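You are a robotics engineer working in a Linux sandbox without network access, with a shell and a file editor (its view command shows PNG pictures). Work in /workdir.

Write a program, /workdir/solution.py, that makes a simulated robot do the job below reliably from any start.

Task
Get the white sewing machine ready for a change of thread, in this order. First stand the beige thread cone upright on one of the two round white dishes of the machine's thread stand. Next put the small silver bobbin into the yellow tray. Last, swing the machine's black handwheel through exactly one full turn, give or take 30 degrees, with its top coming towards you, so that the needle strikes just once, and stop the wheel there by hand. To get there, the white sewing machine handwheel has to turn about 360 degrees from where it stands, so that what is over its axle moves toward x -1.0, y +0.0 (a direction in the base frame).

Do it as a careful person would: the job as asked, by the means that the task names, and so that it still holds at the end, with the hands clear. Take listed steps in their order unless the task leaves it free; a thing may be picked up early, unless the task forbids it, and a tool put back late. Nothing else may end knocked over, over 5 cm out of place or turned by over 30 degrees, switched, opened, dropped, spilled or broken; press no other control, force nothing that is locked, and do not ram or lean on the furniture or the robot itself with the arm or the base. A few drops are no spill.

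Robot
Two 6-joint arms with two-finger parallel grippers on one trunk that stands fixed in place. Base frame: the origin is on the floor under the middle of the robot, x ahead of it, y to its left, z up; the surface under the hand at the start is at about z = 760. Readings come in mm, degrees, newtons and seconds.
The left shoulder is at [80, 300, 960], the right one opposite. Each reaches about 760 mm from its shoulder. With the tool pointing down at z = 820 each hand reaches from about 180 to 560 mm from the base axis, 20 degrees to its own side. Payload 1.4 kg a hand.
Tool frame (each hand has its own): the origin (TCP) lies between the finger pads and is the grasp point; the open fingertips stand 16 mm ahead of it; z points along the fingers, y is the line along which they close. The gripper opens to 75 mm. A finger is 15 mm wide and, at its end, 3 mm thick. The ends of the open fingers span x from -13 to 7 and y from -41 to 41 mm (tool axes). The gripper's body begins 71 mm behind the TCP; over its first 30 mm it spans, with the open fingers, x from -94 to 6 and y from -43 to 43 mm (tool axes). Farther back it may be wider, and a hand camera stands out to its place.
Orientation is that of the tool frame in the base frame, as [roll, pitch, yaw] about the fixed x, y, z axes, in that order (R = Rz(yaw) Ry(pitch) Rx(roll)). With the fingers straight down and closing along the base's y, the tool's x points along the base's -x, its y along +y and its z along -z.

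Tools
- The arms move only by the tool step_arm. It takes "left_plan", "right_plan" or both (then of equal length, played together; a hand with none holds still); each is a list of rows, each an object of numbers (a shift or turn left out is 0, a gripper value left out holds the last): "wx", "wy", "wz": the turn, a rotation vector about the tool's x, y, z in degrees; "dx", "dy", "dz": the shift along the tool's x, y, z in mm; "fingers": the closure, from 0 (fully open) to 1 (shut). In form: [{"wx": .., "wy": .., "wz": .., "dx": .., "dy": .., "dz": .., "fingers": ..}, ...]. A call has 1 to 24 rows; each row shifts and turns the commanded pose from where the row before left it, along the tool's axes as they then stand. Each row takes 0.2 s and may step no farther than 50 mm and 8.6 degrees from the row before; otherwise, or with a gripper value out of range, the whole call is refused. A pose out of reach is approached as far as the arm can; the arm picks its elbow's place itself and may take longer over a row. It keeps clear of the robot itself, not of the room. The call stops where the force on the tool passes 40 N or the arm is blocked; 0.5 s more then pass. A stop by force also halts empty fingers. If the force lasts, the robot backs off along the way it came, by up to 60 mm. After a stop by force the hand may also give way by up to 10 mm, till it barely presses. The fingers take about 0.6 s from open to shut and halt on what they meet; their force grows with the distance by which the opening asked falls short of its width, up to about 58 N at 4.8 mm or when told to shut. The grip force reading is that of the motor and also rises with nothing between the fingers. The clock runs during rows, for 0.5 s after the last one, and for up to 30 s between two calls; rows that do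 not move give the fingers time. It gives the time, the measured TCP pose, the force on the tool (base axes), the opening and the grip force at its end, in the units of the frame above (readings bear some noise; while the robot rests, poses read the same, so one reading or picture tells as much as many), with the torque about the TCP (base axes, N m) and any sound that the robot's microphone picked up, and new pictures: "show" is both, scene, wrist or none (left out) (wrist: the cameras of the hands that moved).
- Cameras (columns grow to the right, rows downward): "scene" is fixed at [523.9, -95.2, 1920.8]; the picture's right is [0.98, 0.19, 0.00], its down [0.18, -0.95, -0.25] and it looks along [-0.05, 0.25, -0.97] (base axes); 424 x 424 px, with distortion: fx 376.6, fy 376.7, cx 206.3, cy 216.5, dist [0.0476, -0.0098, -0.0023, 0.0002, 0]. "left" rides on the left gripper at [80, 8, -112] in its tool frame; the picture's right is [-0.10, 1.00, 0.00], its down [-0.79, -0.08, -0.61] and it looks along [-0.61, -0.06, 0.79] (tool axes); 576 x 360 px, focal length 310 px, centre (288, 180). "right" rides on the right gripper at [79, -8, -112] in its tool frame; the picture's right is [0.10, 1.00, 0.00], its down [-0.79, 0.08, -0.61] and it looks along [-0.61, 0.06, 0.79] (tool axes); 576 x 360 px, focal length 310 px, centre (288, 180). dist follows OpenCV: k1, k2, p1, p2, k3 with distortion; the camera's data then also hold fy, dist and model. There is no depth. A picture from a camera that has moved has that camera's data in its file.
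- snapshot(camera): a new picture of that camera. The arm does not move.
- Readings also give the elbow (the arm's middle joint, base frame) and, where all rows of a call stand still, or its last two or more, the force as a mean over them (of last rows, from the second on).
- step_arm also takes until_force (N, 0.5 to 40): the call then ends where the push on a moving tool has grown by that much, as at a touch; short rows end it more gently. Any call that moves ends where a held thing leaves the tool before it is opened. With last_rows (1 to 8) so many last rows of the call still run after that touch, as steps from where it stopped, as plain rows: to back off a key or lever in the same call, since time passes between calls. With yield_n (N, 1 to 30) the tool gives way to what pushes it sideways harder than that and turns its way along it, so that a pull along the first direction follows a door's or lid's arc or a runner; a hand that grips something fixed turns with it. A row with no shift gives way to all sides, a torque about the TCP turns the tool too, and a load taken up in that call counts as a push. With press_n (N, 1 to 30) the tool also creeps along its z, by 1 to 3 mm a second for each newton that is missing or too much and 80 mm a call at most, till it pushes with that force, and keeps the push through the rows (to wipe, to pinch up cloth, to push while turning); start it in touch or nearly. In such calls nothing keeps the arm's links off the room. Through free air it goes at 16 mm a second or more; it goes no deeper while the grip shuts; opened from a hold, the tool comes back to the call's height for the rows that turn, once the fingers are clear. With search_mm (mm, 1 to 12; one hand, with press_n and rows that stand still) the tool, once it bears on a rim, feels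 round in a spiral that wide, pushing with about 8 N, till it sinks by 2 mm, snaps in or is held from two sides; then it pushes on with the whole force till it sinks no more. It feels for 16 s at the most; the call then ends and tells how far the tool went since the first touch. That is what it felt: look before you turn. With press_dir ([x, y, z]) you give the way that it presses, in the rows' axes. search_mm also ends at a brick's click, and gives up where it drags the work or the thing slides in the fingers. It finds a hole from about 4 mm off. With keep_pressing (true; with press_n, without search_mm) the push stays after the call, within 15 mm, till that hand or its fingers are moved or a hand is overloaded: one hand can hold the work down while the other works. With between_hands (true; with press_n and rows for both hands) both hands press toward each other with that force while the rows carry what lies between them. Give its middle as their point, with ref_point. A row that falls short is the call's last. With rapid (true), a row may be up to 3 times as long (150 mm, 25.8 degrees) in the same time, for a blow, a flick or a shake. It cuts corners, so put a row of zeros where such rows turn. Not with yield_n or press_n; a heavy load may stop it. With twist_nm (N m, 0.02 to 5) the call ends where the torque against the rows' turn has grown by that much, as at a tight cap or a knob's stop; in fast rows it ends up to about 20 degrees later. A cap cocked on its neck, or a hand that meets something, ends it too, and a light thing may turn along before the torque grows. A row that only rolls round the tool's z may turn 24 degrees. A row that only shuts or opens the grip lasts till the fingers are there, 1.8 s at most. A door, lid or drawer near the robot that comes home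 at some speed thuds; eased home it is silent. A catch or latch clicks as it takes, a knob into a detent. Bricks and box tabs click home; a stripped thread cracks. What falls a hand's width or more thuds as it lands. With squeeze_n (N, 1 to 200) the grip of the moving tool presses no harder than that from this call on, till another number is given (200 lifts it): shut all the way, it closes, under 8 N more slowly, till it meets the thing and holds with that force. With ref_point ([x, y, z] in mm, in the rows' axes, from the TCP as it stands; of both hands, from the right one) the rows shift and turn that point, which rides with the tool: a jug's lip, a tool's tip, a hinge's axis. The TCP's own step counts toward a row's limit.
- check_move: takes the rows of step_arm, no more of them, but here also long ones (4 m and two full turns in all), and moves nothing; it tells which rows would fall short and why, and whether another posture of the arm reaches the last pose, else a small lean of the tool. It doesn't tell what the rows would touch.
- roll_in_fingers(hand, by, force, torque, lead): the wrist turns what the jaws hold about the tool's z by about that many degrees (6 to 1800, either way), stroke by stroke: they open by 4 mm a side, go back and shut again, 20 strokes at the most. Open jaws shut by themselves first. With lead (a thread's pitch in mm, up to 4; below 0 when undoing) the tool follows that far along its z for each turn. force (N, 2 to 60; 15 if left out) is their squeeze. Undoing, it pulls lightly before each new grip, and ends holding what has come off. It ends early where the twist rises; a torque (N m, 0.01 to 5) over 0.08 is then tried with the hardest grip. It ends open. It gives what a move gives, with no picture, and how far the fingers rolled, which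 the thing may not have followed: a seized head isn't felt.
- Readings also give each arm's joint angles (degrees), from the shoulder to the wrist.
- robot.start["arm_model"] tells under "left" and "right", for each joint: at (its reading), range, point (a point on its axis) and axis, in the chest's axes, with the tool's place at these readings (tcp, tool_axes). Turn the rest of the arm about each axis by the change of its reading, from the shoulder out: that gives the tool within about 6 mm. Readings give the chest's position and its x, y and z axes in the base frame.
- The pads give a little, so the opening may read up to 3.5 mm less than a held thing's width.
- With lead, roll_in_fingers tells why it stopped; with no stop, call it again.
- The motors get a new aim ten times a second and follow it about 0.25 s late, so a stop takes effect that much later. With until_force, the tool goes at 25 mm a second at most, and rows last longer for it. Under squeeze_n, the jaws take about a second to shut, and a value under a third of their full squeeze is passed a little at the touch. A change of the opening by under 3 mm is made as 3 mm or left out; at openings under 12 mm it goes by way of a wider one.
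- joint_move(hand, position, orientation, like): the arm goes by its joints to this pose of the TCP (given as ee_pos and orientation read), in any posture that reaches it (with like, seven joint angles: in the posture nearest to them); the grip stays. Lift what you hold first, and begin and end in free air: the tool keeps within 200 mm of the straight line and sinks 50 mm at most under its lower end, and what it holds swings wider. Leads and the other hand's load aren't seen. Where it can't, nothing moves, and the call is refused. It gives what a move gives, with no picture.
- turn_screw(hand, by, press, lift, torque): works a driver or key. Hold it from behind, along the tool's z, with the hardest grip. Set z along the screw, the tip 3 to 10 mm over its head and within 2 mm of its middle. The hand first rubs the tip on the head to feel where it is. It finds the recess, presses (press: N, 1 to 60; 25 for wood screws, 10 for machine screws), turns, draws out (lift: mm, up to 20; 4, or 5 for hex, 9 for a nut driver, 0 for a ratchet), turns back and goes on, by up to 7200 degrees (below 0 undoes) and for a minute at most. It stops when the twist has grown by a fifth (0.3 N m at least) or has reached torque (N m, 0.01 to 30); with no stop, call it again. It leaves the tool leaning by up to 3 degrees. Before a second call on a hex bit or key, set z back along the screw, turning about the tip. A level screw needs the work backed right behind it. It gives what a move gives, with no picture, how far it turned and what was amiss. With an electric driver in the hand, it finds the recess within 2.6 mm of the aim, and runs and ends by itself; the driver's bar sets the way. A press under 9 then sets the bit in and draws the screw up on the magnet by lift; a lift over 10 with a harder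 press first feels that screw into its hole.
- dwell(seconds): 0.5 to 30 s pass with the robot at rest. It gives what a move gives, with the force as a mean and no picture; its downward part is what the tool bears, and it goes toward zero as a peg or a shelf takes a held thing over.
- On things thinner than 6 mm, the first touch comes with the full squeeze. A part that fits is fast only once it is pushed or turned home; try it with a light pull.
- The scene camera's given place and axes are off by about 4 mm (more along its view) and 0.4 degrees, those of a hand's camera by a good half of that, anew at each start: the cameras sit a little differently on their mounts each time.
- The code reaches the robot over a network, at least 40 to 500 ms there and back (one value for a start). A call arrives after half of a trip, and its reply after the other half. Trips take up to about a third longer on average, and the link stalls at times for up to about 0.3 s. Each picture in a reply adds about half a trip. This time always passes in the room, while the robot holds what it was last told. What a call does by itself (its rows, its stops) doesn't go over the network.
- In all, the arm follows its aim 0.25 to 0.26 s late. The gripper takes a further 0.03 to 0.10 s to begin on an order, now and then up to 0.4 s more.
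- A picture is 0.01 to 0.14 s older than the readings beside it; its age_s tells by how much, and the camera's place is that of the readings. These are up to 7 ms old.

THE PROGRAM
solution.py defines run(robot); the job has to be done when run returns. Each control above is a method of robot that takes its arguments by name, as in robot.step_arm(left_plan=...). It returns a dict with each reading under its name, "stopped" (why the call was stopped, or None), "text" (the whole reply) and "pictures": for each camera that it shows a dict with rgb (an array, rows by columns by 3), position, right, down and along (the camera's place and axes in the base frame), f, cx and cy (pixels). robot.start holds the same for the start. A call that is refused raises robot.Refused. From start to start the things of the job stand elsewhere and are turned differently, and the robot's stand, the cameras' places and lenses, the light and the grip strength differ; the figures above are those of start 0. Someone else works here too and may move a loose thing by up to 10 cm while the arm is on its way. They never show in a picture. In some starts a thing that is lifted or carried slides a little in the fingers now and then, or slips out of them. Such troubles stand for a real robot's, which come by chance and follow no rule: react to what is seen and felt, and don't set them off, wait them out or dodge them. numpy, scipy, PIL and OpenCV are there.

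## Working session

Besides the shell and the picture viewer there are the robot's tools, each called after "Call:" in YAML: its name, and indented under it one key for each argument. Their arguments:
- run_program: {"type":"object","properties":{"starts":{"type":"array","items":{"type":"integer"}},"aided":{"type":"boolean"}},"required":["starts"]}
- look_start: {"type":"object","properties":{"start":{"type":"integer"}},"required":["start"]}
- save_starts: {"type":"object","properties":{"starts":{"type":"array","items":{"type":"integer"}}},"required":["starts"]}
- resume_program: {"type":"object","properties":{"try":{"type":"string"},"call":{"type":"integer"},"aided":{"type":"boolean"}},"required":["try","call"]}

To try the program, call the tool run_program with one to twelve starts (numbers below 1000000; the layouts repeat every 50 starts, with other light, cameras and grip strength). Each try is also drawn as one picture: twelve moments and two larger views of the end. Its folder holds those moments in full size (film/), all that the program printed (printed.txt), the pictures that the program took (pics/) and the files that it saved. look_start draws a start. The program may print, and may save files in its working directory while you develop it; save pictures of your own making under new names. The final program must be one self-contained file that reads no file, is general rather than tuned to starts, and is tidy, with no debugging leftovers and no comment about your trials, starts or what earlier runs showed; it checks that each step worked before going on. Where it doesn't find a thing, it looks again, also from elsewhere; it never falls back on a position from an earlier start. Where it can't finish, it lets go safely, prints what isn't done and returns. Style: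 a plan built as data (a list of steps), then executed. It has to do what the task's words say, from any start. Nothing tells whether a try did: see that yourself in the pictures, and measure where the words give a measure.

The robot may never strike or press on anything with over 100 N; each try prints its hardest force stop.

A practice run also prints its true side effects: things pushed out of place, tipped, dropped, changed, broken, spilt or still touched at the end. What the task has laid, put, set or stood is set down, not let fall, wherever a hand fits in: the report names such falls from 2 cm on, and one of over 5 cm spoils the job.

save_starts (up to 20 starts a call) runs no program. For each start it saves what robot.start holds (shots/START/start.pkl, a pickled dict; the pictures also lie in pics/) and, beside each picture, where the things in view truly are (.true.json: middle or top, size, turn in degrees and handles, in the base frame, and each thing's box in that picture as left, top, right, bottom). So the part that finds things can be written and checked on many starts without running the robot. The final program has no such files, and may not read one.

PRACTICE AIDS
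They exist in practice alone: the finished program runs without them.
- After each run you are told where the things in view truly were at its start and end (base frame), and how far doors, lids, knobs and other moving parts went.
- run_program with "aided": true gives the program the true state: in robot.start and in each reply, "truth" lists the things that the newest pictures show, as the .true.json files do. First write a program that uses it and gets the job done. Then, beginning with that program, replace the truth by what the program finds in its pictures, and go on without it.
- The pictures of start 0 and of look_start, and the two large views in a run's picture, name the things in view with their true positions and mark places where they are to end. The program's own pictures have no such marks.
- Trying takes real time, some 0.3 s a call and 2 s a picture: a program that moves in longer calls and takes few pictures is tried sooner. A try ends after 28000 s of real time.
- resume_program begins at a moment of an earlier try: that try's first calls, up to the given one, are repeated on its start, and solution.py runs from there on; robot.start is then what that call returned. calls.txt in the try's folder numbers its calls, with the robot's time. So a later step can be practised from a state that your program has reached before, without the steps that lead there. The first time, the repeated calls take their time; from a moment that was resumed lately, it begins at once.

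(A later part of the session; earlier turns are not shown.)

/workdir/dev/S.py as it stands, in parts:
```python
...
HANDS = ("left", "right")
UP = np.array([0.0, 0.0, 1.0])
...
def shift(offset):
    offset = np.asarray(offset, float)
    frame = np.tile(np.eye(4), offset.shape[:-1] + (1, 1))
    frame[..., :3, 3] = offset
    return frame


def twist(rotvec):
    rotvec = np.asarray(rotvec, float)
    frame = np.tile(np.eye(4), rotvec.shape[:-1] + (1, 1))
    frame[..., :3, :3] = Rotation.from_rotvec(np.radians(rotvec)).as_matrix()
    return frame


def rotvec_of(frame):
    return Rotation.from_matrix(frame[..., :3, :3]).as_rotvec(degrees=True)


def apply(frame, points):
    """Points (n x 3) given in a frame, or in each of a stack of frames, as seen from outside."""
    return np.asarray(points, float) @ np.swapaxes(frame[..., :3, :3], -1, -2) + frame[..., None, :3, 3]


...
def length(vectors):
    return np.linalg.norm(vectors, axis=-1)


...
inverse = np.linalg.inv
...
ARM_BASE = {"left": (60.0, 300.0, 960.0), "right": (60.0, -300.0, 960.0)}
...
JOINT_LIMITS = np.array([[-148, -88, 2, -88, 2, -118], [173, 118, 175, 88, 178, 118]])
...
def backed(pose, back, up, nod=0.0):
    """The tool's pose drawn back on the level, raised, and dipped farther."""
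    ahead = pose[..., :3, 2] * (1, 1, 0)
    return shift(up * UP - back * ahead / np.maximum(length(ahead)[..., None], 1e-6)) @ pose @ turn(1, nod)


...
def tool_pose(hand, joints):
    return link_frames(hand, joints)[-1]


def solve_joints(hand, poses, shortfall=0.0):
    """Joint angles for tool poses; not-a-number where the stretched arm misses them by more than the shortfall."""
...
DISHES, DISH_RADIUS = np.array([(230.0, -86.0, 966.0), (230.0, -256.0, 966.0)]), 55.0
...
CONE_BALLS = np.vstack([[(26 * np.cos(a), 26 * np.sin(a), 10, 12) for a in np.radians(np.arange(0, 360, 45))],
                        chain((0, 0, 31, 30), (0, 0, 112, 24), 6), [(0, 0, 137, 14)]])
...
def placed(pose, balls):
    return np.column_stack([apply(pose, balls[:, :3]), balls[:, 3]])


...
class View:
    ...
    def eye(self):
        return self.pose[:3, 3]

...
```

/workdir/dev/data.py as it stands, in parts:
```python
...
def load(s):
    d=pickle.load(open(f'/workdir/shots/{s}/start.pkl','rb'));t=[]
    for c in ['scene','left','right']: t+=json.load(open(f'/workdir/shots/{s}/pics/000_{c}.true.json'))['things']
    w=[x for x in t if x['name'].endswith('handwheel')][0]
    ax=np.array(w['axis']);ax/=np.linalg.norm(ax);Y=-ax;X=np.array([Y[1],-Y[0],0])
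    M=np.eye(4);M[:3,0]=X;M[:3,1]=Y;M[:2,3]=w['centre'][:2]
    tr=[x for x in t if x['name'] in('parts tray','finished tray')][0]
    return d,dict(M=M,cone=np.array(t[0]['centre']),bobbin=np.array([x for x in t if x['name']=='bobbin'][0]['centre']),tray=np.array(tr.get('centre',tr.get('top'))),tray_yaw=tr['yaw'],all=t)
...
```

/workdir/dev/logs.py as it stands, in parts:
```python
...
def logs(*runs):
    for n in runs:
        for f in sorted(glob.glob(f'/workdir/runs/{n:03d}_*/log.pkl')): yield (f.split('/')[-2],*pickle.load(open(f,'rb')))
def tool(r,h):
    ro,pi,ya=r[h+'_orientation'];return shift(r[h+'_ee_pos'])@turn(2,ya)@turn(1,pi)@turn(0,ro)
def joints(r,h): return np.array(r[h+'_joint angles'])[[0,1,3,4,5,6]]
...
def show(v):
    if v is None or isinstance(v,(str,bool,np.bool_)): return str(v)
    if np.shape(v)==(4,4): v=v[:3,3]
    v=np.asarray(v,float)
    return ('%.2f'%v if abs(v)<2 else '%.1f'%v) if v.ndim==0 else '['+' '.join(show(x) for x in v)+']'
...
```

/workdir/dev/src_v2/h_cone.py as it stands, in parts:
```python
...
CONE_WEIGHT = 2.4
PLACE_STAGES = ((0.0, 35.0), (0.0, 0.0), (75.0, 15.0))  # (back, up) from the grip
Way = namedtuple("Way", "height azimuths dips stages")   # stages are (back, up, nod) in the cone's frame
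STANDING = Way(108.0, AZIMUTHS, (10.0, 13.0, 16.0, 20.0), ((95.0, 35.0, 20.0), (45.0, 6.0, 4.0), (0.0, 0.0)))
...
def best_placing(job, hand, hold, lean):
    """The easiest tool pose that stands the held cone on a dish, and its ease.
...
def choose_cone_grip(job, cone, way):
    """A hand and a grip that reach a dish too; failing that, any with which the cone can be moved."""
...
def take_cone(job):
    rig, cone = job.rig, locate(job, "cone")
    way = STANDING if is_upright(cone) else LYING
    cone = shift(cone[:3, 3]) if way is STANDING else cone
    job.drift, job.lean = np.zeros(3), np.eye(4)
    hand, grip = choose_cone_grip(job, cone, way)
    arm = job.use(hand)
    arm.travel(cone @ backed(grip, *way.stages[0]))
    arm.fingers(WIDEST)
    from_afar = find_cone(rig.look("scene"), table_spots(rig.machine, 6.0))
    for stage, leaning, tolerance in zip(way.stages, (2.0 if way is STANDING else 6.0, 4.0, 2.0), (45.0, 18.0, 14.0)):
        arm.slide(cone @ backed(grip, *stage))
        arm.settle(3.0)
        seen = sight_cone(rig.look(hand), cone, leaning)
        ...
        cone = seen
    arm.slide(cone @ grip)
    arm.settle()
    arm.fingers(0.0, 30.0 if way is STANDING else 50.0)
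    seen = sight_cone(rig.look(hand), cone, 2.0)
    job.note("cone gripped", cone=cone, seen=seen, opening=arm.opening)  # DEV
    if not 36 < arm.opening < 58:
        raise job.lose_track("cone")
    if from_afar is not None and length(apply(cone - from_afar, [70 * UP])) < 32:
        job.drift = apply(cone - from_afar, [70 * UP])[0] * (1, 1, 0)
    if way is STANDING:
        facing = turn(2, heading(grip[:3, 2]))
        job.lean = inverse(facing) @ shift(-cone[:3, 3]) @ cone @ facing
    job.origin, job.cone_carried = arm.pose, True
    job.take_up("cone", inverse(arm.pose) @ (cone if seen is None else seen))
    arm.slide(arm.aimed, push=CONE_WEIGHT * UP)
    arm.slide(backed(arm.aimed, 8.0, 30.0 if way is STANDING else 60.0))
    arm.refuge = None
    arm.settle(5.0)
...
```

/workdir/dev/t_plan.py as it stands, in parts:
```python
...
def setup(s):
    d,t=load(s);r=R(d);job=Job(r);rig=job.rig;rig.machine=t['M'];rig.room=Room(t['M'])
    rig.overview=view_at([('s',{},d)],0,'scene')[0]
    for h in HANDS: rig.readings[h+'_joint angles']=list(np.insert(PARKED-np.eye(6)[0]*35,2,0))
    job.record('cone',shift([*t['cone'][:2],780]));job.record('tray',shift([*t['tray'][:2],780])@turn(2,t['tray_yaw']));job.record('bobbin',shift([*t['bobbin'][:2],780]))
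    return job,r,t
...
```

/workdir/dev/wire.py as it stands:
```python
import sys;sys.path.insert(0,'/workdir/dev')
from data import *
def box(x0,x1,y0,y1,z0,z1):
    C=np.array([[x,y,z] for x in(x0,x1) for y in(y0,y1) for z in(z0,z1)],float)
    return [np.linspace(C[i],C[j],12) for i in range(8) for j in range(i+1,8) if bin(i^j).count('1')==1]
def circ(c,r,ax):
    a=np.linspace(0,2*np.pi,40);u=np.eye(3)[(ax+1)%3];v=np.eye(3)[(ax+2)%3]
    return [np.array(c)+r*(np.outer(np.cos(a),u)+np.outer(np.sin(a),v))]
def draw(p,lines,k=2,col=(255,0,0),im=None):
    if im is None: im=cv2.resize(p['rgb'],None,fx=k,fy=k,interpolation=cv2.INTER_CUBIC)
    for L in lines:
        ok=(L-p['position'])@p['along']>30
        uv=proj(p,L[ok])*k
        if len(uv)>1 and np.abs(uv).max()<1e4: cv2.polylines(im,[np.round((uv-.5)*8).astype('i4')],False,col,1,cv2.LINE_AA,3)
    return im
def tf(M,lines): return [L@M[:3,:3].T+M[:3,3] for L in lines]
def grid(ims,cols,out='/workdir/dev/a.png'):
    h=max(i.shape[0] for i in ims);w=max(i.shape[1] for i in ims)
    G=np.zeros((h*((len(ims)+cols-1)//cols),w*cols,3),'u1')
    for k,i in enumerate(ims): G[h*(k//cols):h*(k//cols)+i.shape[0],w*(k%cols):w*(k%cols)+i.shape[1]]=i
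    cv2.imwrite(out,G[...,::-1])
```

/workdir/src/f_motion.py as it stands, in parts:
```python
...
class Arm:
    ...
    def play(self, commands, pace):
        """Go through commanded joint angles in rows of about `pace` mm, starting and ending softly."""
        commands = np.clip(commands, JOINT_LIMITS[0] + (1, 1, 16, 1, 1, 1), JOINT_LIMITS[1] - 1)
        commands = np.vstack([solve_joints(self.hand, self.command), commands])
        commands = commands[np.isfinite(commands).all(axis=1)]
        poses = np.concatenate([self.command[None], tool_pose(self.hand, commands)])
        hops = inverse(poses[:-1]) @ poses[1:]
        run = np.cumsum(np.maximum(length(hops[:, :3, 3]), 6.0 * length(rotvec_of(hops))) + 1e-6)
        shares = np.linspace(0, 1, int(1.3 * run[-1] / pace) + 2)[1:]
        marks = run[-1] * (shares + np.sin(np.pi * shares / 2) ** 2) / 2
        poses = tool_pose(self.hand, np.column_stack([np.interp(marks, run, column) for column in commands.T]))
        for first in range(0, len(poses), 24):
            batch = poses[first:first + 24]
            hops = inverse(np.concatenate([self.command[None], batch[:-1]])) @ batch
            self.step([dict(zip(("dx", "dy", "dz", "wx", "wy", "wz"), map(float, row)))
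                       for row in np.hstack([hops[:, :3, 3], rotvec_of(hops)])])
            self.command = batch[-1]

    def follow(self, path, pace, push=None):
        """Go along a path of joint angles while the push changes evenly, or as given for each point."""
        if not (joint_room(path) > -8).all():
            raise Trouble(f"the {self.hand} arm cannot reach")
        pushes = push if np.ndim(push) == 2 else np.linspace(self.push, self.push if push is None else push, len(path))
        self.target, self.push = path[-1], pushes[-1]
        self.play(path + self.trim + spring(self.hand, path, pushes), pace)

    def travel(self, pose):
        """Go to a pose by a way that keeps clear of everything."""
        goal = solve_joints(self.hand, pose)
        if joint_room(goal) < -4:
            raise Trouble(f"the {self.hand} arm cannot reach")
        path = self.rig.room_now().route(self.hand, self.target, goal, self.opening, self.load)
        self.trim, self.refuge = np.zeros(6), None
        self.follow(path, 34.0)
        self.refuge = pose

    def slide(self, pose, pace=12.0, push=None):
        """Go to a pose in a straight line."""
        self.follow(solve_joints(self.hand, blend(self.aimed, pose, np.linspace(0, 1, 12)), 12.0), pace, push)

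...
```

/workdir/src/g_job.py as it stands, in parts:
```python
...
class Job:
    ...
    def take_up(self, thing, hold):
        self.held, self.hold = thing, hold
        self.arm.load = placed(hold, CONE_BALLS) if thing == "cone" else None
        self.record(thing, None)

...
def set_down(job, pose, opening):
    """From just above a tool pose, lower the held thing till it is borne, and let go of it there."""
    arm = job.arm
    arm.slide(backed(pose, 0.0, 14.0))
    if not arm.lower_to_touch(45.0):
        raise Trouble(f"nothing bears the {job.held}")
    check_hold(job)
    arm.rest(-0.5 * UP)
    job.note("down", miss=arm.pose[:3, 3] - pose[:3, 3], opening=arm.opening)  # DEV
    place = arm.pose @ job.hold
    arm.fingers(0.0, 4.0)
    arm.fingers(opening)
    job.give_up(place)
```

```bash
cd /workdir/dev && python t_sum.py 24; cat > t_dist.py <<'E'
from logs import *
# disturbances: things that move while no hand holds them, and held things that shift in the tool frame
for name,log,notes in logs(*map(int,sys.argv[1:])):
    r={};last={};out=[]
    for i,(c,kw,rep) in enumerate(log):
        r.update(rep)
        for x in rep.get('truth',[]) or []:
            n=x['name']
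            if n=='thread cone':
                if abs(max(x['size'])-147)>3 and x['tilt']<5 or length(apply(inverse(notes[0][2]['M']),[x['centre']])[0][:2]-(0,50))>480: continue
            elif n not in('bobbin','finished tray'): continue
            p=np.array(x.get('centre') or x.get('top'),float)
            rel={h:apply(inverse(tool(r,h)),[p])[0] for h in HANDS};op={h:r[h+'_opening'] for h in HANDS}
            if n in last:
                j,q,relq,opq=last[n];d=length(p-q)
                held=[h for h in HANDS if length(relq[h])<70 and 10<opq[h]<(52 if n!='bobbin' else 30) and n!='finished tray']
                if held:
                    e=rel[held[0]]-relq[held[0]]
                    if length(e)>9 and op[held[0]]<opq[held[0]]+5: out.append('%s SLID %d-%d %s'%(n,j,i,show(e)))
                elif d>12: out.append('%s MOVED %d-%d %s'%(n,j,i,show(p-q)))
            last[n]=(i,p,rel,op)
    print(name,'; '.join(out)[:400])
E
python t_dist.py 23 24
```

```text
16 maxF 17@110 cg l1.04 pl 0.55 down[6, 0, 29] | bg 0.60 left 0.0 90.0 0.67 0.77 0.74 T(-2 1 z-2 g-5) down[6, 7, 5] | cr 0.33 l strokes 17 N12 T4.2 unmarked 6 est 361 true [360.8]
17 maxF 17@96 cg r1.12 pl 0.51 down[3, 2, 33] | bg 0.70 right 30.0 80.0 0.69 0.83 0.81 T(-3 3 z1 g2) down[1, 3, 0] | cr 0.69 r strokes 15 N11 T3.2 unmarked 3 est 356 true [356.5]
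18 maxF 18@27 cg r1.22 pl 0.70 down[6, 1, 29] | bg 0.70 left -60.0 80.0 0.72 0.81 0.78 T(0 -0 z1 g5) down[1, -3, -3] | cr 0.69 r strokes 16 N11 T3.7 unmarked 5 est 366 true [365.8]
19 maxF 16@27 cg r1.04 pl 0.55 down[7, 1, 18] | bg 0.70 right 30.0 80.0 0.59 0.77 0.70 T(-1 -0 z-1 g-0) down[1, 2, 2] | cr 0.69 r strokes 15 N11 T3.5 unmarked 5 est 359 true [359.6]
21 maxF 18@100 cg r1.20 pl 0.67 down[2, 0, 25] | bg 0.70 left -50.0 80.0 0.84 0.81 0.84 T(3 -2 z1 g3) down[0, -1, 0] | cr 0.69 r strokes 16 N11 T2.6 unmarked 4 est 356 true [357.0]
22 maxF 17@27 cg l1.04 pl 0.61 down[0, -1, 40] | bg 0.70 left -30.0 80.0 0.74 0.51 0.57 T(4 -0 z2 g11) down[4, 4, -3] | cr 0.33 l strokes 19 N11 T3.1 unmarked 5 est 360 true [359.6]
23 maxF 18@24 cg r1.13 pl 0.56 down[5, 1, 0] | bg 0.70 left -50.0 80.0 0.80 0.77 0.85 T(-2 4 z0 g2) down[0, -1, 3] | cr 0.69 r strokes 19 N11 T3.0 unmarked 6 est 362 true [361.9]
24 maxF 17@109 cg l1.03 pl 0.47 down[4, -2, 9] | bg 0.70 left -30.0 80.0 0.79 0.80 0.83 T(-3 -0 z-0 g-1) down[7, 1, 5] | cr 0.33 l strokes 17 N11 T3.0 unmarked 5 est 352 true [352.4]
25 maxF 22@91 cg l0.97 pl 0.54 down[5, -1, 6] | bg 0.65 left -30.0 70.0 0.77 0.77 0.79 T(-3 -2 z0 g0) down[8, -2, 3] | cr 0.40 r strokes 16 N13 T4.1 unmarked 6 est 370 true [370.6]
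26 maxF 20@23 cg r1.22 pl 0.69 down[6, 3, -1] | bg 0.60 right 10.0 90.0 0.60 0.63 0.66 T(4 2 z-1 g2) down[-1, -1, -1] | cr 0.69 r strokes 17 N11 T3.0 unmarked 6 est 358 true [358.3]
023_start11 
023_start12 bobbin SLID 61-62 [-1.82 -8.8 -1.65]
023_start13 
023_start14 thread cone SLID 22-23 [9.2 4.9 -4.4]; bobbin SLID 55-56 [-5.3 -7.4 4.2]
023_start15 
023_start31 
023_start49 thread cone MOVED 0-0 [-204.0 155.0 -51.0]; thread cone MOVED 0-1 [204.0 -155.0 51.0]; thread cone MOVED 1-1 [-204.0 155.0 -51.0]; thread cone MOVED 1-2 [204.0 -155.0 51.0]; thread cone MOVED 2-2 [-204.0 155.0 -51.0]; thread cone MOVED 2-3 [204.0 -155.0 51.0]; thread cone MOVED 3-3 [-204.0 155.0 -51.0]; thread cone MOVED 3-4 [204.0 -155.0 51.0]; thread cone MOVED 4-4 [-204.0 155.0 -51.0]; thread c
023_start8 bobbin MOVED 40-41 [-5.0 68.0 0.00]
024_start16 thread cone SLID 22-23 [8.0 -4.1 -1.16]; bobbin SLID 52-53 [1.68 -10.2 1.44]
024_start17 thread cone SLID 25-26 [28.5 1.70 6.8]; bobbin SLID 56-57 [-11.4 -13.4 7.1]
024_start18 
024_start19 
024_start21 
024_start22 thread cone SLID 25-26 [59.8 -5.3 -6.6]; thread cone SLID 32-33 [17.0 -0.50 0.10]; bobbin SLID 60-61 [1.15 -28.1 -0.87]
024_start23 
024_start24 
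024_start25 
024_start26 
```

```bash
cd /workdir/dev && cat > t_cn.py <<'E'
from logs import *
run=int(sys.argv[1])
for name,log,notes in logs(run):
    if name.split('start')[1] not in sys.argv[2:]: continue
    print('==',name)
    a=[i for i,t,k in notes if t=='cone gripped'][0];b=[i for i,t,k in notes if t=='cone left'][0];h=[k['hand'] for i,t,k in notes if t=='cone gripped'][0]
    r={}
    for i,(c,kw,rep) in enumerate(log[:b+1]):
        r.update(rep)
        if i<a: continue
        T=tool(r,h);cs=[x for x in rep.get('truth',[]) if x['name']=='thread cone']
        x=min(cs,key=lambda x:length(np.array(x['centre'])-T[:3,3])) if cs else None
        nt=' '.join('%s %s'%(t,' '.join(f'{k}={show(v)}' for k,v in kw_.items() if k in('foot','turn','ease','tilt','miss','drift'))) for j,t,kw_ in notes if j==i)
        print(i,c[:4],len(kw.get(h+'_plan',[])),'tcp',T[:3,3],'op %.1f'%r[h+'_opening'],x and ('true %s tilt %s rel %s'%(x['centre'],x['tilt'],apply(inverse(T),[x['centre']])[0])),nt)
E
python t_cn.py 24 22 18 17
```

```text
== 024_start17
22 snap 0 tcp [611.   19.5 908.1] op 43.5 true [618.0, 9.0, 854.0] tilt 0 rel [55.1 -5.4  5.1] cone gripped 
23 step 3 tcp [612.1  20.2 911.4] op 43.5 true [619.0, 9.0, 855.0] tilt 0 rel [57.5 -4.8  4.8] 
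24 step 4 tcp [610.6  14.2 936.5] op 43.5 true [616.0, 6.0, 880.0] tilt 0 rel [56.7 -3.2  7.8] 
25 snap 0 tcp [610.6  14.2 936.5] op 43.5 true [616.0, 6.0, 880.0] tilt 0 rel [56.7 -3.2  7.8] cone held foot=[0.38 0.73 0.50] turn=[-1.41 -0.16 -0.33] placing ease=0.51 tilt=[-4.8 1.56] drift=[12.8 3.8 0.00]
26 step 21 tcp [ 740.4 -198.9 1127.1] op 43.5 true [744.0, -206.0, 1041.0] tilt 3 rel [85.2 -1.5 14.6] 
27 step 3 tcp [ 744.2 -196.4 1107.7] op 43.5 true [746.0, -204.0, 1041.0] tilt 3 rel [65.9 -3.7 12.3] 
28 snap 0 tcp [ 744.2 -196.4 1107.7] op 43.5 true [746.0, -204.0, 1041.0] tilt 3 rel [65.9 -3.7 12.3] cone held foot=[-0.81 0.29 -4.8] turn=[0.83 2.7 0.48]
29 step 3 tcp [ 745.3 -195.2 1104.5] op 43.5 true [751.0, -202.0, 1042.0] tilt 4 rel [61.6 -4.3 12.9] 
30 step 1 tcp [ 745.  -195.  1106.8] op 43.5 true [751.0, -202.0, 1042.0] tilt 4 rel [64.2 -4.2 11.9] 
31 step 1 tcp [ 745.2 -194.1 1106.6] op 43.5 true [752.0, -201.0, 1042.0] tilt 5 rel [64.2 -4.2 11.5] 
32 step 2 tcp [ 744.9 -194.7 1106.8] op 43.5 true [752.0, -201.0, 1042.0] tilt 5 rel [64.3 -3.9 11.9] down miss=[3.1 2.00 33.4]
33 step 1 tcp [ 745.  -194.8 1106.3] op 44.1 true [752.0, -201.0, 1042.0] tilt 5 rel [63.8 -3.8 11.9] 
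34 step 1 tcp [ 745.1 -195.  1106.3] op 75.1 true [752.0, -207.0, 1039.0] tilt 0 rel [67.4 -8.9 10.2] 
35 step 9 tcp [ 677.9 -219.4 1113. ] op 75.1 true [752.0, -207.0, 1039.0] tilt 0 rel [63.5 -9.3 83.7] 
36 snap 0 tcp [ 677.9 -219.4 1113. ] op 75.1 true [752.0, -207.0, 1039.0] tilt 0 rel [63.5 -9.3 83.7] cone left 
== 024_start18
22 snap 0 tcp [ 547.5 -139.1  909.9] op 42.5 true [548.0, -143.0, 854.0] tilt 0 rel [53.4 -7.3 15.3] cone gripped 
23 step 3 tcp [ 547.9 -137.9  912. ] op 42.5 true [549.0, -142.0, 855.0] tilt 0 rel [54.4 -7.8 15.8] 
24 step 4 tcp [ 541.5 -137.9  943.2] op 42.5 true [543.0, -142.0, 885.0] tilt 1 rel [55.5 -8.1 16.1] 
25 snap 0 tcp [ 541.5 -137.9  943.2] op 42.5 true [543.0, -142.0, 885.0] tilt 1 rel [55.5 -8.1 16.1] cone held foot=[0.93 0.60 0.77] turn=[-0.07 -0.94 -0.02] placing ease=0.70 tilt=[-0.91 -3.9] drift=[-5.1 8.1 0.00]
26 step 14 tcp [ 710.6 -154.8 1118.1] op 42.0 true [710.0, -155.0, 1058.0] tilt 3 rel [58.4 -4.5 13.4] 
27 step 2 tcp [ 713.9 -155.7 1111.3] op 42.0 true [712.0, -156.0, 1051.0] tilt 3 rel [58.6 -4.4 13.5] 
28 snap 0 tcp [ 713.9 -155.7 1111.3] op 42.0 true [712.0, -156.0, 1051.0] tilt 3 rel [58.6 -4.4 13.5] cone held foot=[-2.0 -0.87 -0.60] turn=[1.03 0.62 0.48]
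29 step 3 tcp [ 718.8 -154.6 1102.1] op 42.0 true [718.0, -155.0, 1041.0] tilt 3 rel [59.6 -4.7 12.8] 
30 step 1 tcp [ 718.8 -154.3 1101.9] op 42.0 true [718.0, -155.0, 1041.0] tilt 3 rel [59.6 -4.9 11.8] 
31 step 1 tcp [ 719.8 -154.6 1101.8] op 42.0 true [719.0, -155.0, 1041.0] tilt 3 rel [59.7 -4.5 10.7] 
32 step 1 tcp [ 718.8 -154.6 1101.2] op 42.0 true [719.0, -155.0, 1041.0] tilt 3 rel [58.9 -4.6 11.7] down miss=[5.6 1.22 28.8]
33 step 1 tcp [ 718.3 -154.8 1101. ] op 42.5 true [718.0, -155.0, 1041.0] tilt 3 rel [58.7 -4.3 11.6] 
34 step 1 tcp [ 718.6 -154.4 1100. ] op 74.5 true [717.0, -151.0, 1039.0] tilt 0 rel [60.1 -0.5 11. ] 
35 step 9 tcp [ 647.3 -167.8 1107.8] op 74.5 true [717.0, -151.0, 1039.0] tilt 0 rel [51.5  0.3 85. ] 
36 snap 0 tcp [ 647.3 -167.8 1107.8] op 74.5 true [717.0, -151.0, 1039.0] tilt 0 rel [51.5  0.3 85. ] cone left 
== 024_start22
21 snap 0 tcp [552.6 150.9 920.7] op 43.5 true [562.0, 156.0, 854.0] tilt 0 rel [64.1  6.8 20.1] cone gripped 
22 step 4 tcp [553.3 150.8 922.9] op 43.5 true [563.0, 156.0, 854.0] tilt 0 rel [66.4  6.6 20.3] 
23 step 4 tcp [549.  153.2 957.7] op 43.5 true [559.0, 157.0, 889.0] tilt 1 rel [66.4  5.2 19.8] 
24 step 2 tcp [546.3 154.4 952.5] op 43.5 true [555.0, 158.0, 884.0] tilt 0 rel [66.   5.  19.9] 
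25 snap 0 tcp [546.3 154.4 952.5] op 43.5 true [555.0, 158.0, 884.0] tilt 0 rel [66.   5.  19.9] cone held foot=[0.27 -0.38 0.02] turn=[0.13 -0.22 -0.01] placing ease=0.61 tilt=[-4.9 -0.90] drift=[0.00 0.00 0.00]
26 step 14 tcp [ 750.2  258.2 1166.4] op 43.5 true [756.0, 258.0, 1040.0] tilt 0 rel [125.8  -0.3  13.3] 
27 step 8 tcp [ 758.2  259.5 1117. ] op 43.5 true [755.0, 259.0, 1040.0] tilt 0 rel [76.5 -1.2  9.3] 
28 step 2 tcp [ 758.2  259.5 1111.8] op 43.5 true [756.0, 259.0, 1040.0] tilt 0 rel [71.1 -1.3 10.4] 
29 step 1 tcp [ 757.7  259.7 1112.1] op 43.5 true [756.0, 259.0, 1040.0] tilt 0 rel [71.3 -1.5 10.9] 
30 step 1 tcp [ 757.8  259.3 1112.4] op 43.5 true [756.0, 259.0, 1040.0] tilt 0 rel [71.6 -1.1 10.8] 
31 snap 0 tcp [ 757.8  259.3 1112.4] op 43.5 true [756.0, 259.0, 1040.0] tilt 0 rel [71.6 -1.1 10.8] cone held foot=[1.38 -1.07 -3.6] turn=[0.12 1.68 -0.20]
32 step 3 tcp [ 754.6  259.8 1091.9] op 43.5 true [758.0, 259.0, 1040.0] tilt 1 rel [50.3 -1.8 13.3] 
33 step 1 tcp [ 754.8  260.1 1108.5] op 43.5 true [759.0, 259.0, 1040.0] tilt 2 rel [67.3 -2.3 13.4] 
34 step 1 tcp [ 755.5  260.6 1108.6] op 43.5 true [760.0, 259.0, 1041.0] tilt 2 rel [66.6 -2.8 12.3] 
35 step 8 tcp [ 754.5  259.4 1111.1] op 43.5 true [760.0, 259.0, 1041.0] tilt 2 rel [69.  -1.6 13.6] down miss=[-0.20 -0.99 40.3]
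36 step 1 tcp [ 754.7  258.  1112. ] op 44.1 true [761.0, 259.0, 1041.0] tilt 2 rel [69.9 -0.2 14.2] 
37 step 1 tcp [ 754.8  259.7 1107.7] op 75.1 true [757.0, 260.0, 1039.0] tilt 0 rel [67.9 -0.9 10.6] 
38 step 9 tcp [ 683.2  260.2 1114.8] op 75.1 true [757.0, 260.0, 1039.0] tilt 0 rel [64.5 -1.5 83.9] 
39 snap 0 tcp [ 683.2  260.2 1114.8] op 75.1 true [757.0, 260.0, 1039.0] tilt 0 rel [64.5 -1.5 83.9] cone left 
```

```bash
cd /workdir/dev && cat > t_raw.py <<'E'
from logs import *
run,s,a,b,h=int(sys.argv[1]),sys.argv[2],int(sys.argv[3]),int(sys.argv[4]),sys.argv[5]
log,notes=pickle.load(open(glob.glob(f'/workdir/runs/{run:03d}_start{s}/log.pkl')[0],'rb'))
C=tool(log[0][2],h)
for i,(c,kw,r) in enumerate(log[:b]):
    zs=[]
    for row in kw.get(h+'_plan',[]):
        C=C@shift([row.get(k,0) for k in('dx','dy','dz')])@twist([row.get(k,0) for k in('wx','wy','wz')]);zs.append(C[:3,3])
    if r.get('stopped'): C=tool(r,h)
    if i>=a and h+'_ee_pos' in r:
        print(i,'%.1fs'%r['time'],'cmd',C[:3,3],solve_joints(h,C),'got',np.array(r[h+'_ee_pos']),joints(r,h),'F',r[h+'_ft_force'])
        if len(zs)>10 and len(sys.argv)>6: print(np.round(zs).astype(int).tolist())
E
python t_raw.py 24 22 23 38 left 1;python t_raw.py 24 17 23 34 right 1; python t_raw.py 24 18 23 34 right 1
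```

```text
23 33.1s cmd [552.7 153.  982.6] [ 15.5  15.  129.4 -48.6  86.   -2.2] got [549.  153.2 957.7] [ 15.6  16.6 129.7 -46.4  86.1  -2.2] F [5.0, -1.2, -4.4]
24 34.2s cmd [550.3 154.2 977.5] [ 15.4  14.9 129.8 -47.9  86.   -1.8] got [546.3 154.4 952.5] [ 15.5  16.6 130.  -45.6  86.   -1.9] F [3.4, -2.4, -2.9]
26 39.6s cmd [ 756.   260.4 1139.9] [ 4.4 51.5 32.4 12.6 94.9 -0.1] got [ 750.2  258.2 1166.4] [ 4.7 49.3 33.  11.2 95.2  0.3] F [-14.8, 1.1, -4.4]
[[556, 155, 989], [562, 159, 1007], [569, 162, 1029], [578, 163, 1055], [592, 170, 1077], [606, 184, 1100], [622, 202, 1122], [639, 221, 1143], [659, 239, 1160], [683, 254, 1170], [708, 262, 1170], [730, 264, 1162], [745, 263, 1150], [756, 260, 1140]]
27 41.8s cmd [ 758.   262.4 1091.9] [ 4.2 54.2 32.5 16.3 94.7 -0.5] got [ 758.2  259.5 1117. ] [ 4.4 52.9 32.3 14.1 94.6  0.2] F [-16.1, 0.9, -4.5]
28 42.8s cmd [ 755.   263.1 1083.4] [ 4.3 54.  33.2 17.6 94.9 -0.7] got [ 758.2  259.5 1111.8] [ 4.4 53.1 32.4 14.5 94.7  0.2] F [4.4, -0.8, 2.0]
29 43.6s cmd [ 753.9  263.4 1082.4] [ 4.3 53.6 33.9 17.6 95.1 -1. ] got [ 757.7  259.7 1112.1] [ 4.4 52.9 32.9 14.3 94.7  0.2] F [4.9, 0.3, 1.6]
30 44.4s cmd [ 753.3  263.7 1082.8] [ 4.3 53.5 34.1 17.6 95.2 -1.2] got [ 757.8  259.3 1112.4] [ 4.4 53.  32.6 14.4 94.7  0.2] F [5.5, -0.2, 4.8]
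32 45.7s cmd [ 752.6  263.8 1061.8] [ 4.3 50.7 44.  10.3 95.2 -1.2] got [ 754.6  259.8 1091.9] [ 4.5 49.9 42.2  9.1 94.7 -0.2] F [10.0, -0.9, 6.9]
33 46.5s cmd [ 752.3  263.8 1054.2] [ 4.3 50.2 46.7  8.2 95.2 -1.2] got [ 754.8  260.1 1108.5] [ 4.4 48.1 44.7  5.  94.7 -0.4] F [6.3, -0.4, 7.8]
34 47.2s cmd [ 752.1  263.8 1046.7] [ 4.3 49.8 49.1  6.1 95.2 -1.2] got [ 755.5  260.6 1108.6] [ 4.4 47.5 46.7  2.4 94.7 -0.4] F [5.5, 0.0, 9.3]
35 49.4s cmd [ 755.1  260.5 1101.7] [ 4.4 47.7 46.9  3.1 94.7 -0.4] got [ 754.5  259.4 1111.1] [ 4.5 47.3 46.6  2.7 94.6 -0.4] F [-13.2, 0.8, -4.1]
36 50.2s cmd [ 755.1  260.5 1101.7] [ 4.4 47.7 46.9  3.1 94.7 -0.4] got [ 754.7  258.  1112. ] [ 4.6 47.4 46.3  2.8 94.7 -0.4] F [10.9, 1.0, 4.8]
37 51.2s cmd [ 755.1  260.5 1101.7] [ 4.4 47.7 46.9  3.1 94.7 -0.4] got [ 754.8  259.7 1107.7] [ 4.5 47.4 46.7  2.9 94.6 -0.5] F [3.6, -0.7, 2.3]
23 45.9s cmd [616.4  24.  940.1] [ 18.5  55.9  61.5  -3.   31.3 -29. ] got [612.1  20.2 911.4] [ 18.4  57.6  62.2  -1.2  31.9 -28.9] F [0.8, 0.6, -2.4]
24 47.6s cmd [613.7  15.6 969.7] [ 17.7  52.7  60.4   2.   30.6 -29.7] got [610.6  14.2 936.5] [ 17.9  54.8  61.3   3.   31.9 -29. ] F [-2.6, -0.9, -5.0]
26 55.1s cmd [ 743.  -196.3 1141.8] [ 5.7 50.  34.5 12.3 75.8 -6.5] got [ 740.4 -198.9 1127.1] [ 5.3 49.8 35.7 13.9 75.3 -6.7] F [-15.2, -1.2, -7.7]
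[[613, 13, 959], [613, 1, 971], [613, -12, 986], [612, -28, 1003], [611, -45, 1022], [611, -63, 1042], [611, -84, 1063], [612, -105, 1085], [615, -128, 1108], [618, -150, 1129], [622, -169, 1147], [626, -184, 1161], [630, -195, 1172], [636, -203, 1179], [645, -208, 1182], [659, -211, 1181], [679, -210, 1176], [700, -207, 1168], [717, -204, 1158], [732, -200, 1150], [743, -196, 1142]]
27 56.6s cmd [ 744.3 -194.  1126.2] [ 5.9 51.1 34.2 13.6 76.3 -6.4] got [ 744.2 -196.4 1107.7] [ 5.7 51.7 34.8 15.2 76.2 -6.3] F [-9.4, -2.0, -4.2]
29 58.7s cmd [ 745.  -193.9 1105.4] [ 5.9 48.6 43.6  6.7 76.3 -6.4] got [ 745.3 -195.2 1104.5] [ 5.8 49.  42.7  7.6 76.2 -6. ] F [14.3, -0.1, 5.3]
30 59.8s cmd [ 745.2 -193.9 1098. ] [ 5.9 48.1 46.2  4.6 76.3 -6.4] got [ 745.  -195.  1106.8] [ 5.8 47.9 45.4  4.6 76.  -5.9] F [11.3, 0.7, 6.1]
31 60.8s cmd [ 745.3 -193.9 1090.5] [ 5.9 47.7 48.6  2.6 76.3 -6.4] got [ 745.2 -194.1 1106.6] [ 5.8 47.3 47.6  1.9 76.  -5.8] F [7.7, 1.2, 5.8]
32 62.1s cmd [ 745.3 -194.3 1099.2] [ 5.8 47.5 47.8  2.6 76.  -5.8] got [ 744.9 -194.7 1106.8] [ 5.7 47.1 47.9  1.9 75.9 -5.6] F [3.2, 0.3, 0.4]
33 63.7s cmd [ 745.3 -194.3 1099.2] [ 5.8 47.5 47.8  2.6 76.  -5.8] got [ 745.  -194.8 1106.3] [ 5.7 47.1 47.9  1.9 75.9 -5.7] F [-5.5, -0.5, -1.7]
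23 41.5s cmd [ 556.3 -135.8  938.2] [ 28.4  25.  121.4 -43.2 127.6  15.5] got [ 547.9 -137.9  912. ] [ 28.6  26.4 122.1 -40.5 127.4  15.4] F [1.7, 1.0, -0.9]
24 43.1s cmd [ 547.5 -134.8  968.3] [ 29.2  19.3 121.  -36.9 128.3  15.8] got [ 541.5 -137.9  943.2] [ 29.1  20.8 121.9 -35.  127.8  15.5] F [4.4, 1.6, -5.5]
26 49.1s cmd [ 715.7 -155.3 1139.8] [12.8 43.3 43.7 13.  92.9  4.9] got [ 710.6 -154.8 1118.1] [13.1 42.7 46.6 14.2 93.5  5.1] F [-7.8, -2.3, -4.3]
[[546, -130, 968], [547, -119, 985], [549, -110, 1006], [553, -105, 1033], [558, -106, 1063], [564, -113, 1093], [573, -126, 1122], [586, -145, 1146], [609, -162, 1159], [637, -172, 1162], [664, -174, 1158], [687, -171, 1152], [704, -163, 1145], [716, -155, 1140]]
27 50.4s cmd [ 718.  -155.9 1130.9] [12.6 44.7 42.1 14.7 92.4  4.8] got [ 713.9 -155.7 1111.3] [12.7 44.6 43.8 16.5 92.4  5. ] F [-15.9, -3.7, -8.6]
29 52.3s cmd [ 719.  -155.7 1110.2] [12.6 43.  49.8  8.6 92.4  4.8] got [ 718.8 -154.6 1102.1] [12.7 43.7 49.1 10.1 92.4  4.8] F [8.7, 2.0, 4.5]
30 53.3s cmd [ 719.3 -155.6 1103. ] [12.6 42.7 52.   6.7 92.4  4.8] got [ 718.8 -154.3 1101.9] [12.8 42.9 51.4  7.7 92.5  4.7] F [9.3, 2.3, 4.0]
31 54.3s cmd [ 719.7 -155.6 1095.7] [12.6 42.4 54.1  4.8 92.4  4.8] got [ 719.8 -154.6 1101.8] [12.7 42.5 53.1  5.4 92.5  4.5] F [7.0, 2.1, 4.8]
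32 55.3s cmd [ 719.2 -155.3 1094.6] [12.7 42.7 53.3  6.1 92.5  4.5] got [ 718.8 -154.6 1101.2] [12.8 42.3 53.4  5.4 92.4  4.5] F [-6.5, -1.6, -3.2]
33 56.8s cmd [ 719.2 -155.3 1094.6] [12.7 42.7 53.3  6.1 92.5  4.5] got [ 718.3 -154.8 1101. ] [12.7 42.3 53.2  5.9 92.3  4.5] F [-8.5, -1.6, -2.7]
```

```bash
cd /workdir && sed -n 20,32p runs/024_start22/calls.txt | cut -c1-160; cat > solution.py <<'E'
import pickle,numpy as np
def run(robot):
    log,notes=pickle.load(open('/workdir/runs/024_start22/log.pkl','rb'))
    def show(r):
        c=[x for x in r.get('truth',[]) if x['name']=='thread cone' and x['centre'][1]>100]
        print(r.get('time'),r.get('left_ee_pos'),r.get('left_joint angles'),r.get('left_ft_force'),c and (c[0]['centre'],c[0]['tilt']))
    show(robot.start)
    show(robot.step_arm(**log[26][1]))
    for k in range(5): show(robot.dwell(seconds=0.5))
    robot.snapshot(camera='scene');robot.snapshot(camera='left')
E
cd dev; python - <<'E'
import sys;sys.path[:0]=['/workdir/dev']
from logs import *
for name,log,notes in logs(21,23,24):
    g=[k for i,t,k in notes if t=='cone gripped'];d=[k for i,t,k in notes if t=='down'];p=[k for i,t,k in notes if t=='placing']
    print(name,'zdrift %.0f down %.0f diff %.0f'%(g[0]['cone'][2,3]-780,d[0]['miss'][2],d[0]['miss'][2]-g[0]['cone'][2,3]+780),'reach pick %.0f place %.0f'%tuple(length((x[:3,3]-ARM_BASE[g[0]['hand']])[:2]) for x in (g[0]['cone'],p[0]['place'])))
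E
```

```text
20 30.2 s step_arm
21 30.2 s snapshot
22 31.7 s step_arm
23 33.1 s step_arm
24 34.2 s step_arm
25 34.2 s snapshot
26 39.6 s step_arm
27 41.8 s step_arm
28 42.8 s step_arm
29 43.6 s step_arm
30 44.4 s step_arm
31 44.4 s snapshot
32 45.7 s step_arm
021_start2 zdrift 4 down 6 diff 2 reach pick 440 place 666
021_start20 zdrift 15 down 16 diff 1 reach pick 576 place 668
021_start3 zdrift -10 down -2 diff 8 reach pick 571 place 709
021_start31 zdrift -4 down 1 diff 5 reach pick 511 place 635
021_start49 zdrift -1 down 2 diff 3 reach pick 508 place 521
021_start56 zdrift 17 down 22 diff 5 reach pick 480 place 709
021_start72 zdrift 36 down 43 diff 7 reach pick 518 place 699
021_start8 zdrift 4 down 4 diff -0 reach pick 616 place 633
023_start11 zdrift 16 down 22 diff 6 reach pick 512 place 694
023_start12 zdrift 15 down 15 diff 1 reach pick 498 place 665
023_start13 zdrift 9 down 10 diff 1 reach pick 557 place 660
023_start14 zdrift 9 down 17 diff 8 reach pick 472 place 667
023_start15 zdrift 10 down 17 diff 7 reach pick 387 place 651
023_start31 zdrift -3 down 2 diff 5 reach pick 511 place 636
023_start49 zdrift -1 down 4 diff 4 reach pick 508 place 523
023_start8 zdrift 4 down 10 diff 6 reach pick 615 place 633
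024_start16 zdrift 11 down 29 diff 18 reach pick 496 place 700
024_start17 zdrift 19 down 33 diff 15 reach pick 641 place 690
024_start18 zdrift 23 down 29 diff 6 reach pick 517 place 669
024_start19 zdrift 12 down 18 diff 6 reach pick 506 place 700
024_start21 zdrift 21 down 25 diff 4 reach pick 567 place 663
024_start22 zdrift 35 down 40 diff 6 reach pick 522 place 696
024_start23 zdrift -2 down -0 diff 2 reach pick 516 place 666
024_start24 zdrift 3 down 9 diff 6 reach pick 538 place 702
024_start25 zdrift -1 down 6 diff 7 reach pick 632 place 711
024_start26 zdrift -3 down -1 diff 2 reach pick 488 place 674
```

Call:
resume_program:
  try: "024_start22"
  call: 25
  aided: true

```text
start 22: the program ran to its end; ended at 43 s after 8 calls; force stops 0; side effects: cone is still touched; picture: runs/025_start22/film.png
truly, at the start (base frame, mm): thread cone middle [562.0, 156.0, 853.0], turned 107.0 degrees; white sewing machine thread stand top [765.0, 180.0, 966.0], turned -90.0 degrees; bobbin middle [377.0, 136.0, 785.0], turned 162.0 degrees; finished tray top [330.0, 457.0, 783.0], turned -83.0 degrees; white sewing machine handwheel middle [535.0, 351.0, 1005.0], turned to -0.0 degrees (shut 0.0, open 360.0); notepad middle [420.0, -340.0, 764.0], turned 100.0 degrees; white sewing machine reverse lever middle [457.0, 448.0, 855.0], turned to 0.0 degrees (shut 0.0, open 30.0); oil can middle [500.0, -200.0, 853.0], turned 130.0 degrees; parts tray middle [330.0, 457.0, 789.0], turned -83.0 degrees; thread cone middle [380.0, -70.0, 845.0], turned 177.0 degrees; seam tape roll middle [550.0, -80.0, 766.0], turned 90.0 degrees; thread cone middle [680.0, -220.0, 833.0], turned -179.0 degrees; tape measure middle [700.0, -390.0, 793.0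], turned 120.0 degrees; thread cone middle [700.0, -100.0, 833.0], turned 27.0 degrees; white sewing machine bobbin cover middle [535.0, 653.0, 799.0], slid to 0.0 (shut 0.0, open 70.0); cardboard core middle [560.0, -580.0, 660.0], turned 90.0 degrees
truly, at the end (base frame, mm): thread cone middle [753.0, 259.0, 1052.0], turned 127.0 degrees; white sewing machine thread stand top [765.0, 180.0, 966.0], turned -90.0 degrees; bobbin middle [377.0, 136.0, 785.0], turned 162.0 degrees; finished tray top [330.0, 457.0, 783.0], turned -83.0 degrees; white sewing machine handwheel middle [535.0, 351.0, 1005.0], turned to -0.0 degrees (shut 0.0, open 360.0); notepad middle [420.0, -340.0, 764.0], turned 100.0 degrees; oil can middle [500.0, -200.0, 853.0], turned 130.0 degrees; thread cone middle [380.0, -70.0, 845.0], turned 177.0 degrees; cross screwdriver middle [720.0, -15.0, 772.0], turned -180.0 degrees
truly, parts that move: white sewing machine handwheel turns from 0 (shut) to 360 (open) degrees: -0 at the start, -0 to -0 on the way, -0 at the end; white sewing machine reverse lever turns from 0 (shut) to 30 (open) degrees: 0 at the start, 0 to 0 on the way, 0 at the end; white sewing machine bobbin cover slides from 0 (shut) to 70 (open) mm: 0 at the start, 0 to 0 on the way, 0 at the end
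34.2 [546.4, 154.6, 952.8] [15.5, 16.6, 0.0, 130.0, -45.6, 86.0, -1.9] [3.1, -0.8, -4.0] ([555.0, 158.0, 884.0], 0)
37.7 [749.7, 259.4, 1166.2] [4.6, 48.7, 0.0, 34.3, 10.3, 95.2, 0.3] [-13.6, 0.6, -3.7] ([757.0, 258.0, 1040.0], 1)
38.8 [752.8, 259.4, 1137.7] [4.6, 49.8, 0.0, 35.8, 11.3, 95.2, 0.3] [-16.2, 1.0, -7.8] ([755.0, 258.0, 1040.0], 1)
39.8 [751.4, 259.8, 1125.8] [4.6, 50.2, 0.0, 35.5, 13.3, 95.2, 0.3] [-14.1, 0.5, -7.4] ([753.0, 259.0, 1052.0], 0)
40.9 [751.4, 259.8, 1125.9] [4.6, 50.2, 0.0, 35.5, 13.3, 95.2, 0.3] [-15.3, 1.8, -7.6] ([753.0, 259.0, 1052.0], 0)
41.9 [751.5, 259.8, 1125.9] [4.6, 50.2, 0.0, 35.5, 13.3, 95.2, 0.3] [-13.7, 1.5, -7.6] ([753.0, 259.0, 1052.0], 0)
43.0 [751.5, 259.8, 1125.9] [4.6, 50.3, 0.0, 35.5, 13.3, 95.2, 0.3] [-14.4, 1.1, -7.5] ([753.0, 259.0, 1052.0], 0)
```

```bash
cd /workdir && python - <<'E'
def sub(f,a,b,n=1):
    s=open(f).read();assert s.count(a)>=1,(f,a);open(f,'w').write(s.replace(a,b,n))
F='src/f_motion.py'
sub(F,'''        """Go through commanded joint angles in rows of about `pace` mm, starting and ending softly."""
        commands = np.clip(commands, JOINT_LIMITS[0] + (1, 1, 16, 1, 1, 1), JOINT_LIMITS[1] - 1)
        commands = np.vstack([solve_joints(self.hand, self.command), commands])
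        commands = commands[np.isfinite(commands).all(axis=1)]
        poses = np.concatenate([self.command[None], tool_pose(self.hand, commands)])
        hops = inverse(poses[:-1]) @ poses[1:]
        run = np.cumsum(np.maximum(length(hops[:, :3, 3]), 6.0 * length(rotvec_of(hops))) + 1e-6)
        shares = np.linspace(0, 1, int(1.3 * run[-1] / pace) + 2)[1:]
        marks = run[-1] * (shares + np.sin(np.pi * shares / 2) ** 2) / 2
''','''        """Go through commanded joint angles, starting and ending softly so that the arm does not swing.

        A row takes the tool or the elbow about `pace` mm at the most.
        """
        commands = np.clip(commands, JOINT_LIMITS[0] + (1, 1, 16, 1, 1, 1), JOINT_LIMITS[1] - 1)
        commands = np.vstack([solve_joints(self.hand, self.command, np.inf), commands])
        poses = np.concatenate([self.command[None], tool_pose(self.hand, commands)])
        hops = inverse(poses[:-1]) @ poses[1:]
        swings = np.abs(np.diff(commands[:, :3], axis=0, prepend=commands[:1, :3])) @ (4.0, 5.0, 2.0)
        run = np.cumsum(np.max([length(hops[:, :3, 3]), 6.0 * length(rotvec_of(hops)), swings], axis=0) + 1e-6)
        marks = run[-1] * np.sin(np.linspace(0, np.pi / 2, int(1.6 * run[-1] / pace) + 2)[1:]) ** 2
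''')
sub(F,"self.follow(path, 34.0)","self.follow(path, 40.0 if self.load is None else 30.0)")
G='src/g_job.py'
sub(G,'''        self.held, self.hold = thing, hold
        self.arm.load = placed(hold, CONE_BALLS) if thing == "cone" else None
''','''        self.held, self.hold = thing, hold
        self.arm.load = placed(hold @ shift(-self.drift[2] * UP), CONE_BALLS) if thing == "cone" else None
''')
H='src/h_cone.py'
sub(H,'''    job.drift, job.lean = np.zeros(3), np.eye(4)
''','''    job.drift, job.lean, level = np.zeros(3), np.eye(4), apply(cone, [70 * UP])[0, 2]
''')
sub(H,'''    if from_afar is not None and length(apply(cone - from_afar, [70 * UP])) < 32:
        job.drift = apply(cone - from_afar, [70 * UP])[0] * (1, 1, 0)
''','''    job.drift[2] = apply(cone, [70 * UP])[0, 2] - level
    if from_afar is not None and length(apply(cone - from_afar, [70 * UP])[0, :2]) < 30:
        job.drift[:2] = apply(cone - from_afar, [70 * UP])[0, :2]
''')
sub(H,"PLACE_STAGES = ((0.0, 35.0), (0.0, 0.0), (75.0, 15.0))","PLACE_STAGES = ((6.0, 40.0), (0.0, 5.0), (75.0, 15.0))")
sub(G,"    arm.slide(backed(pose, 0.0, 14.0))\n","    arm.slide(backed(pose, 0.0, 18.0))\n")
E
python dev/build.py dev; cd dev; python - <<'E'
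import sys;sys.path[:0]=['/workdir/dev']
from t_plan import *
def f(s):
    job,r,t=setup(s);h,g=choose_cone_grip(job,job.places['cone'],STANDING);o=[]
    for dz in (0,20,38):
        job.drift=np.array([0,0,dz]);pl,e=best_placing(job,h,inverse(g),np.eye(4));c=pl@inverse(g)
        m=length((c[:3,3]-apply(t['M'],DISHES))[:,:2]).min()
        o.append('%.2f tip%.0f short%.0f'%(e,np.degrees(np.arccos(c[2,2])),m))
    return s,h,o
for x in Pool(2).map(f,[0,3,6,8,11,15,16,17,19,22,24,25,27,40,41,42]): print(*x)
E
```

```text
0 left ['0.55 tip6 short0', '0.50 tip6 short5', '0.47 tip9 short0']
3 left ['0.54 tip6 short0', '0.46 tip9 short0', '0.41 tip9 short5']
6 right ['0.55 tip6 short0', '0.50 tip6 short5', '0.47 tip9 short0']
8 right ['0.70 tip0 short0', '0.70 tip0 short0', '0.70 tip0 short0']
11 right ['0.55 tip6 short0', '0.47 tip9 short0', '0.42 tip9 short5']
15 right ['0.64 tip0 short5', '0.61 tip3 short0', '0.57 tip3 short5']
16 left ['0.55 tip6 short0', '0.50 tip6 short5', '0.47 tip9 short0']
17 right ['0.55 tip6 short0', '0.47 tip9 short0', '0.42 tip9 short5']
19 right ['0.55 tip6 short0', '0.47 tip9 short0', '0.42 tip9 short5']
22 left ['0.55 tip6 short0', '0.50 tip6 short5', '0.47 tip9 short0']
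24 left ['0.55 tip6 short0', '0.50 tip6 short5', '0.47 tip9 short0']
25 left ['0.54 tip6 short0', '0.46 tip9 short0', '0.41 tip9 short5']
27 right ['0.55 tip6 short0', '0.50 tip6 short5', '0.47 tip9 short0']
40 right ['0.55 tip6 short0', '0.50 tip6 short5', '0.47 tip9 short0']
41 left ['0.46 tip9 short0', '0.41 tip9 short5', '0.39 tip12 short0']
42 left ['0.46 tip9 short0', '0.41 tip9 short5', '0.39 tip12 short0']
```

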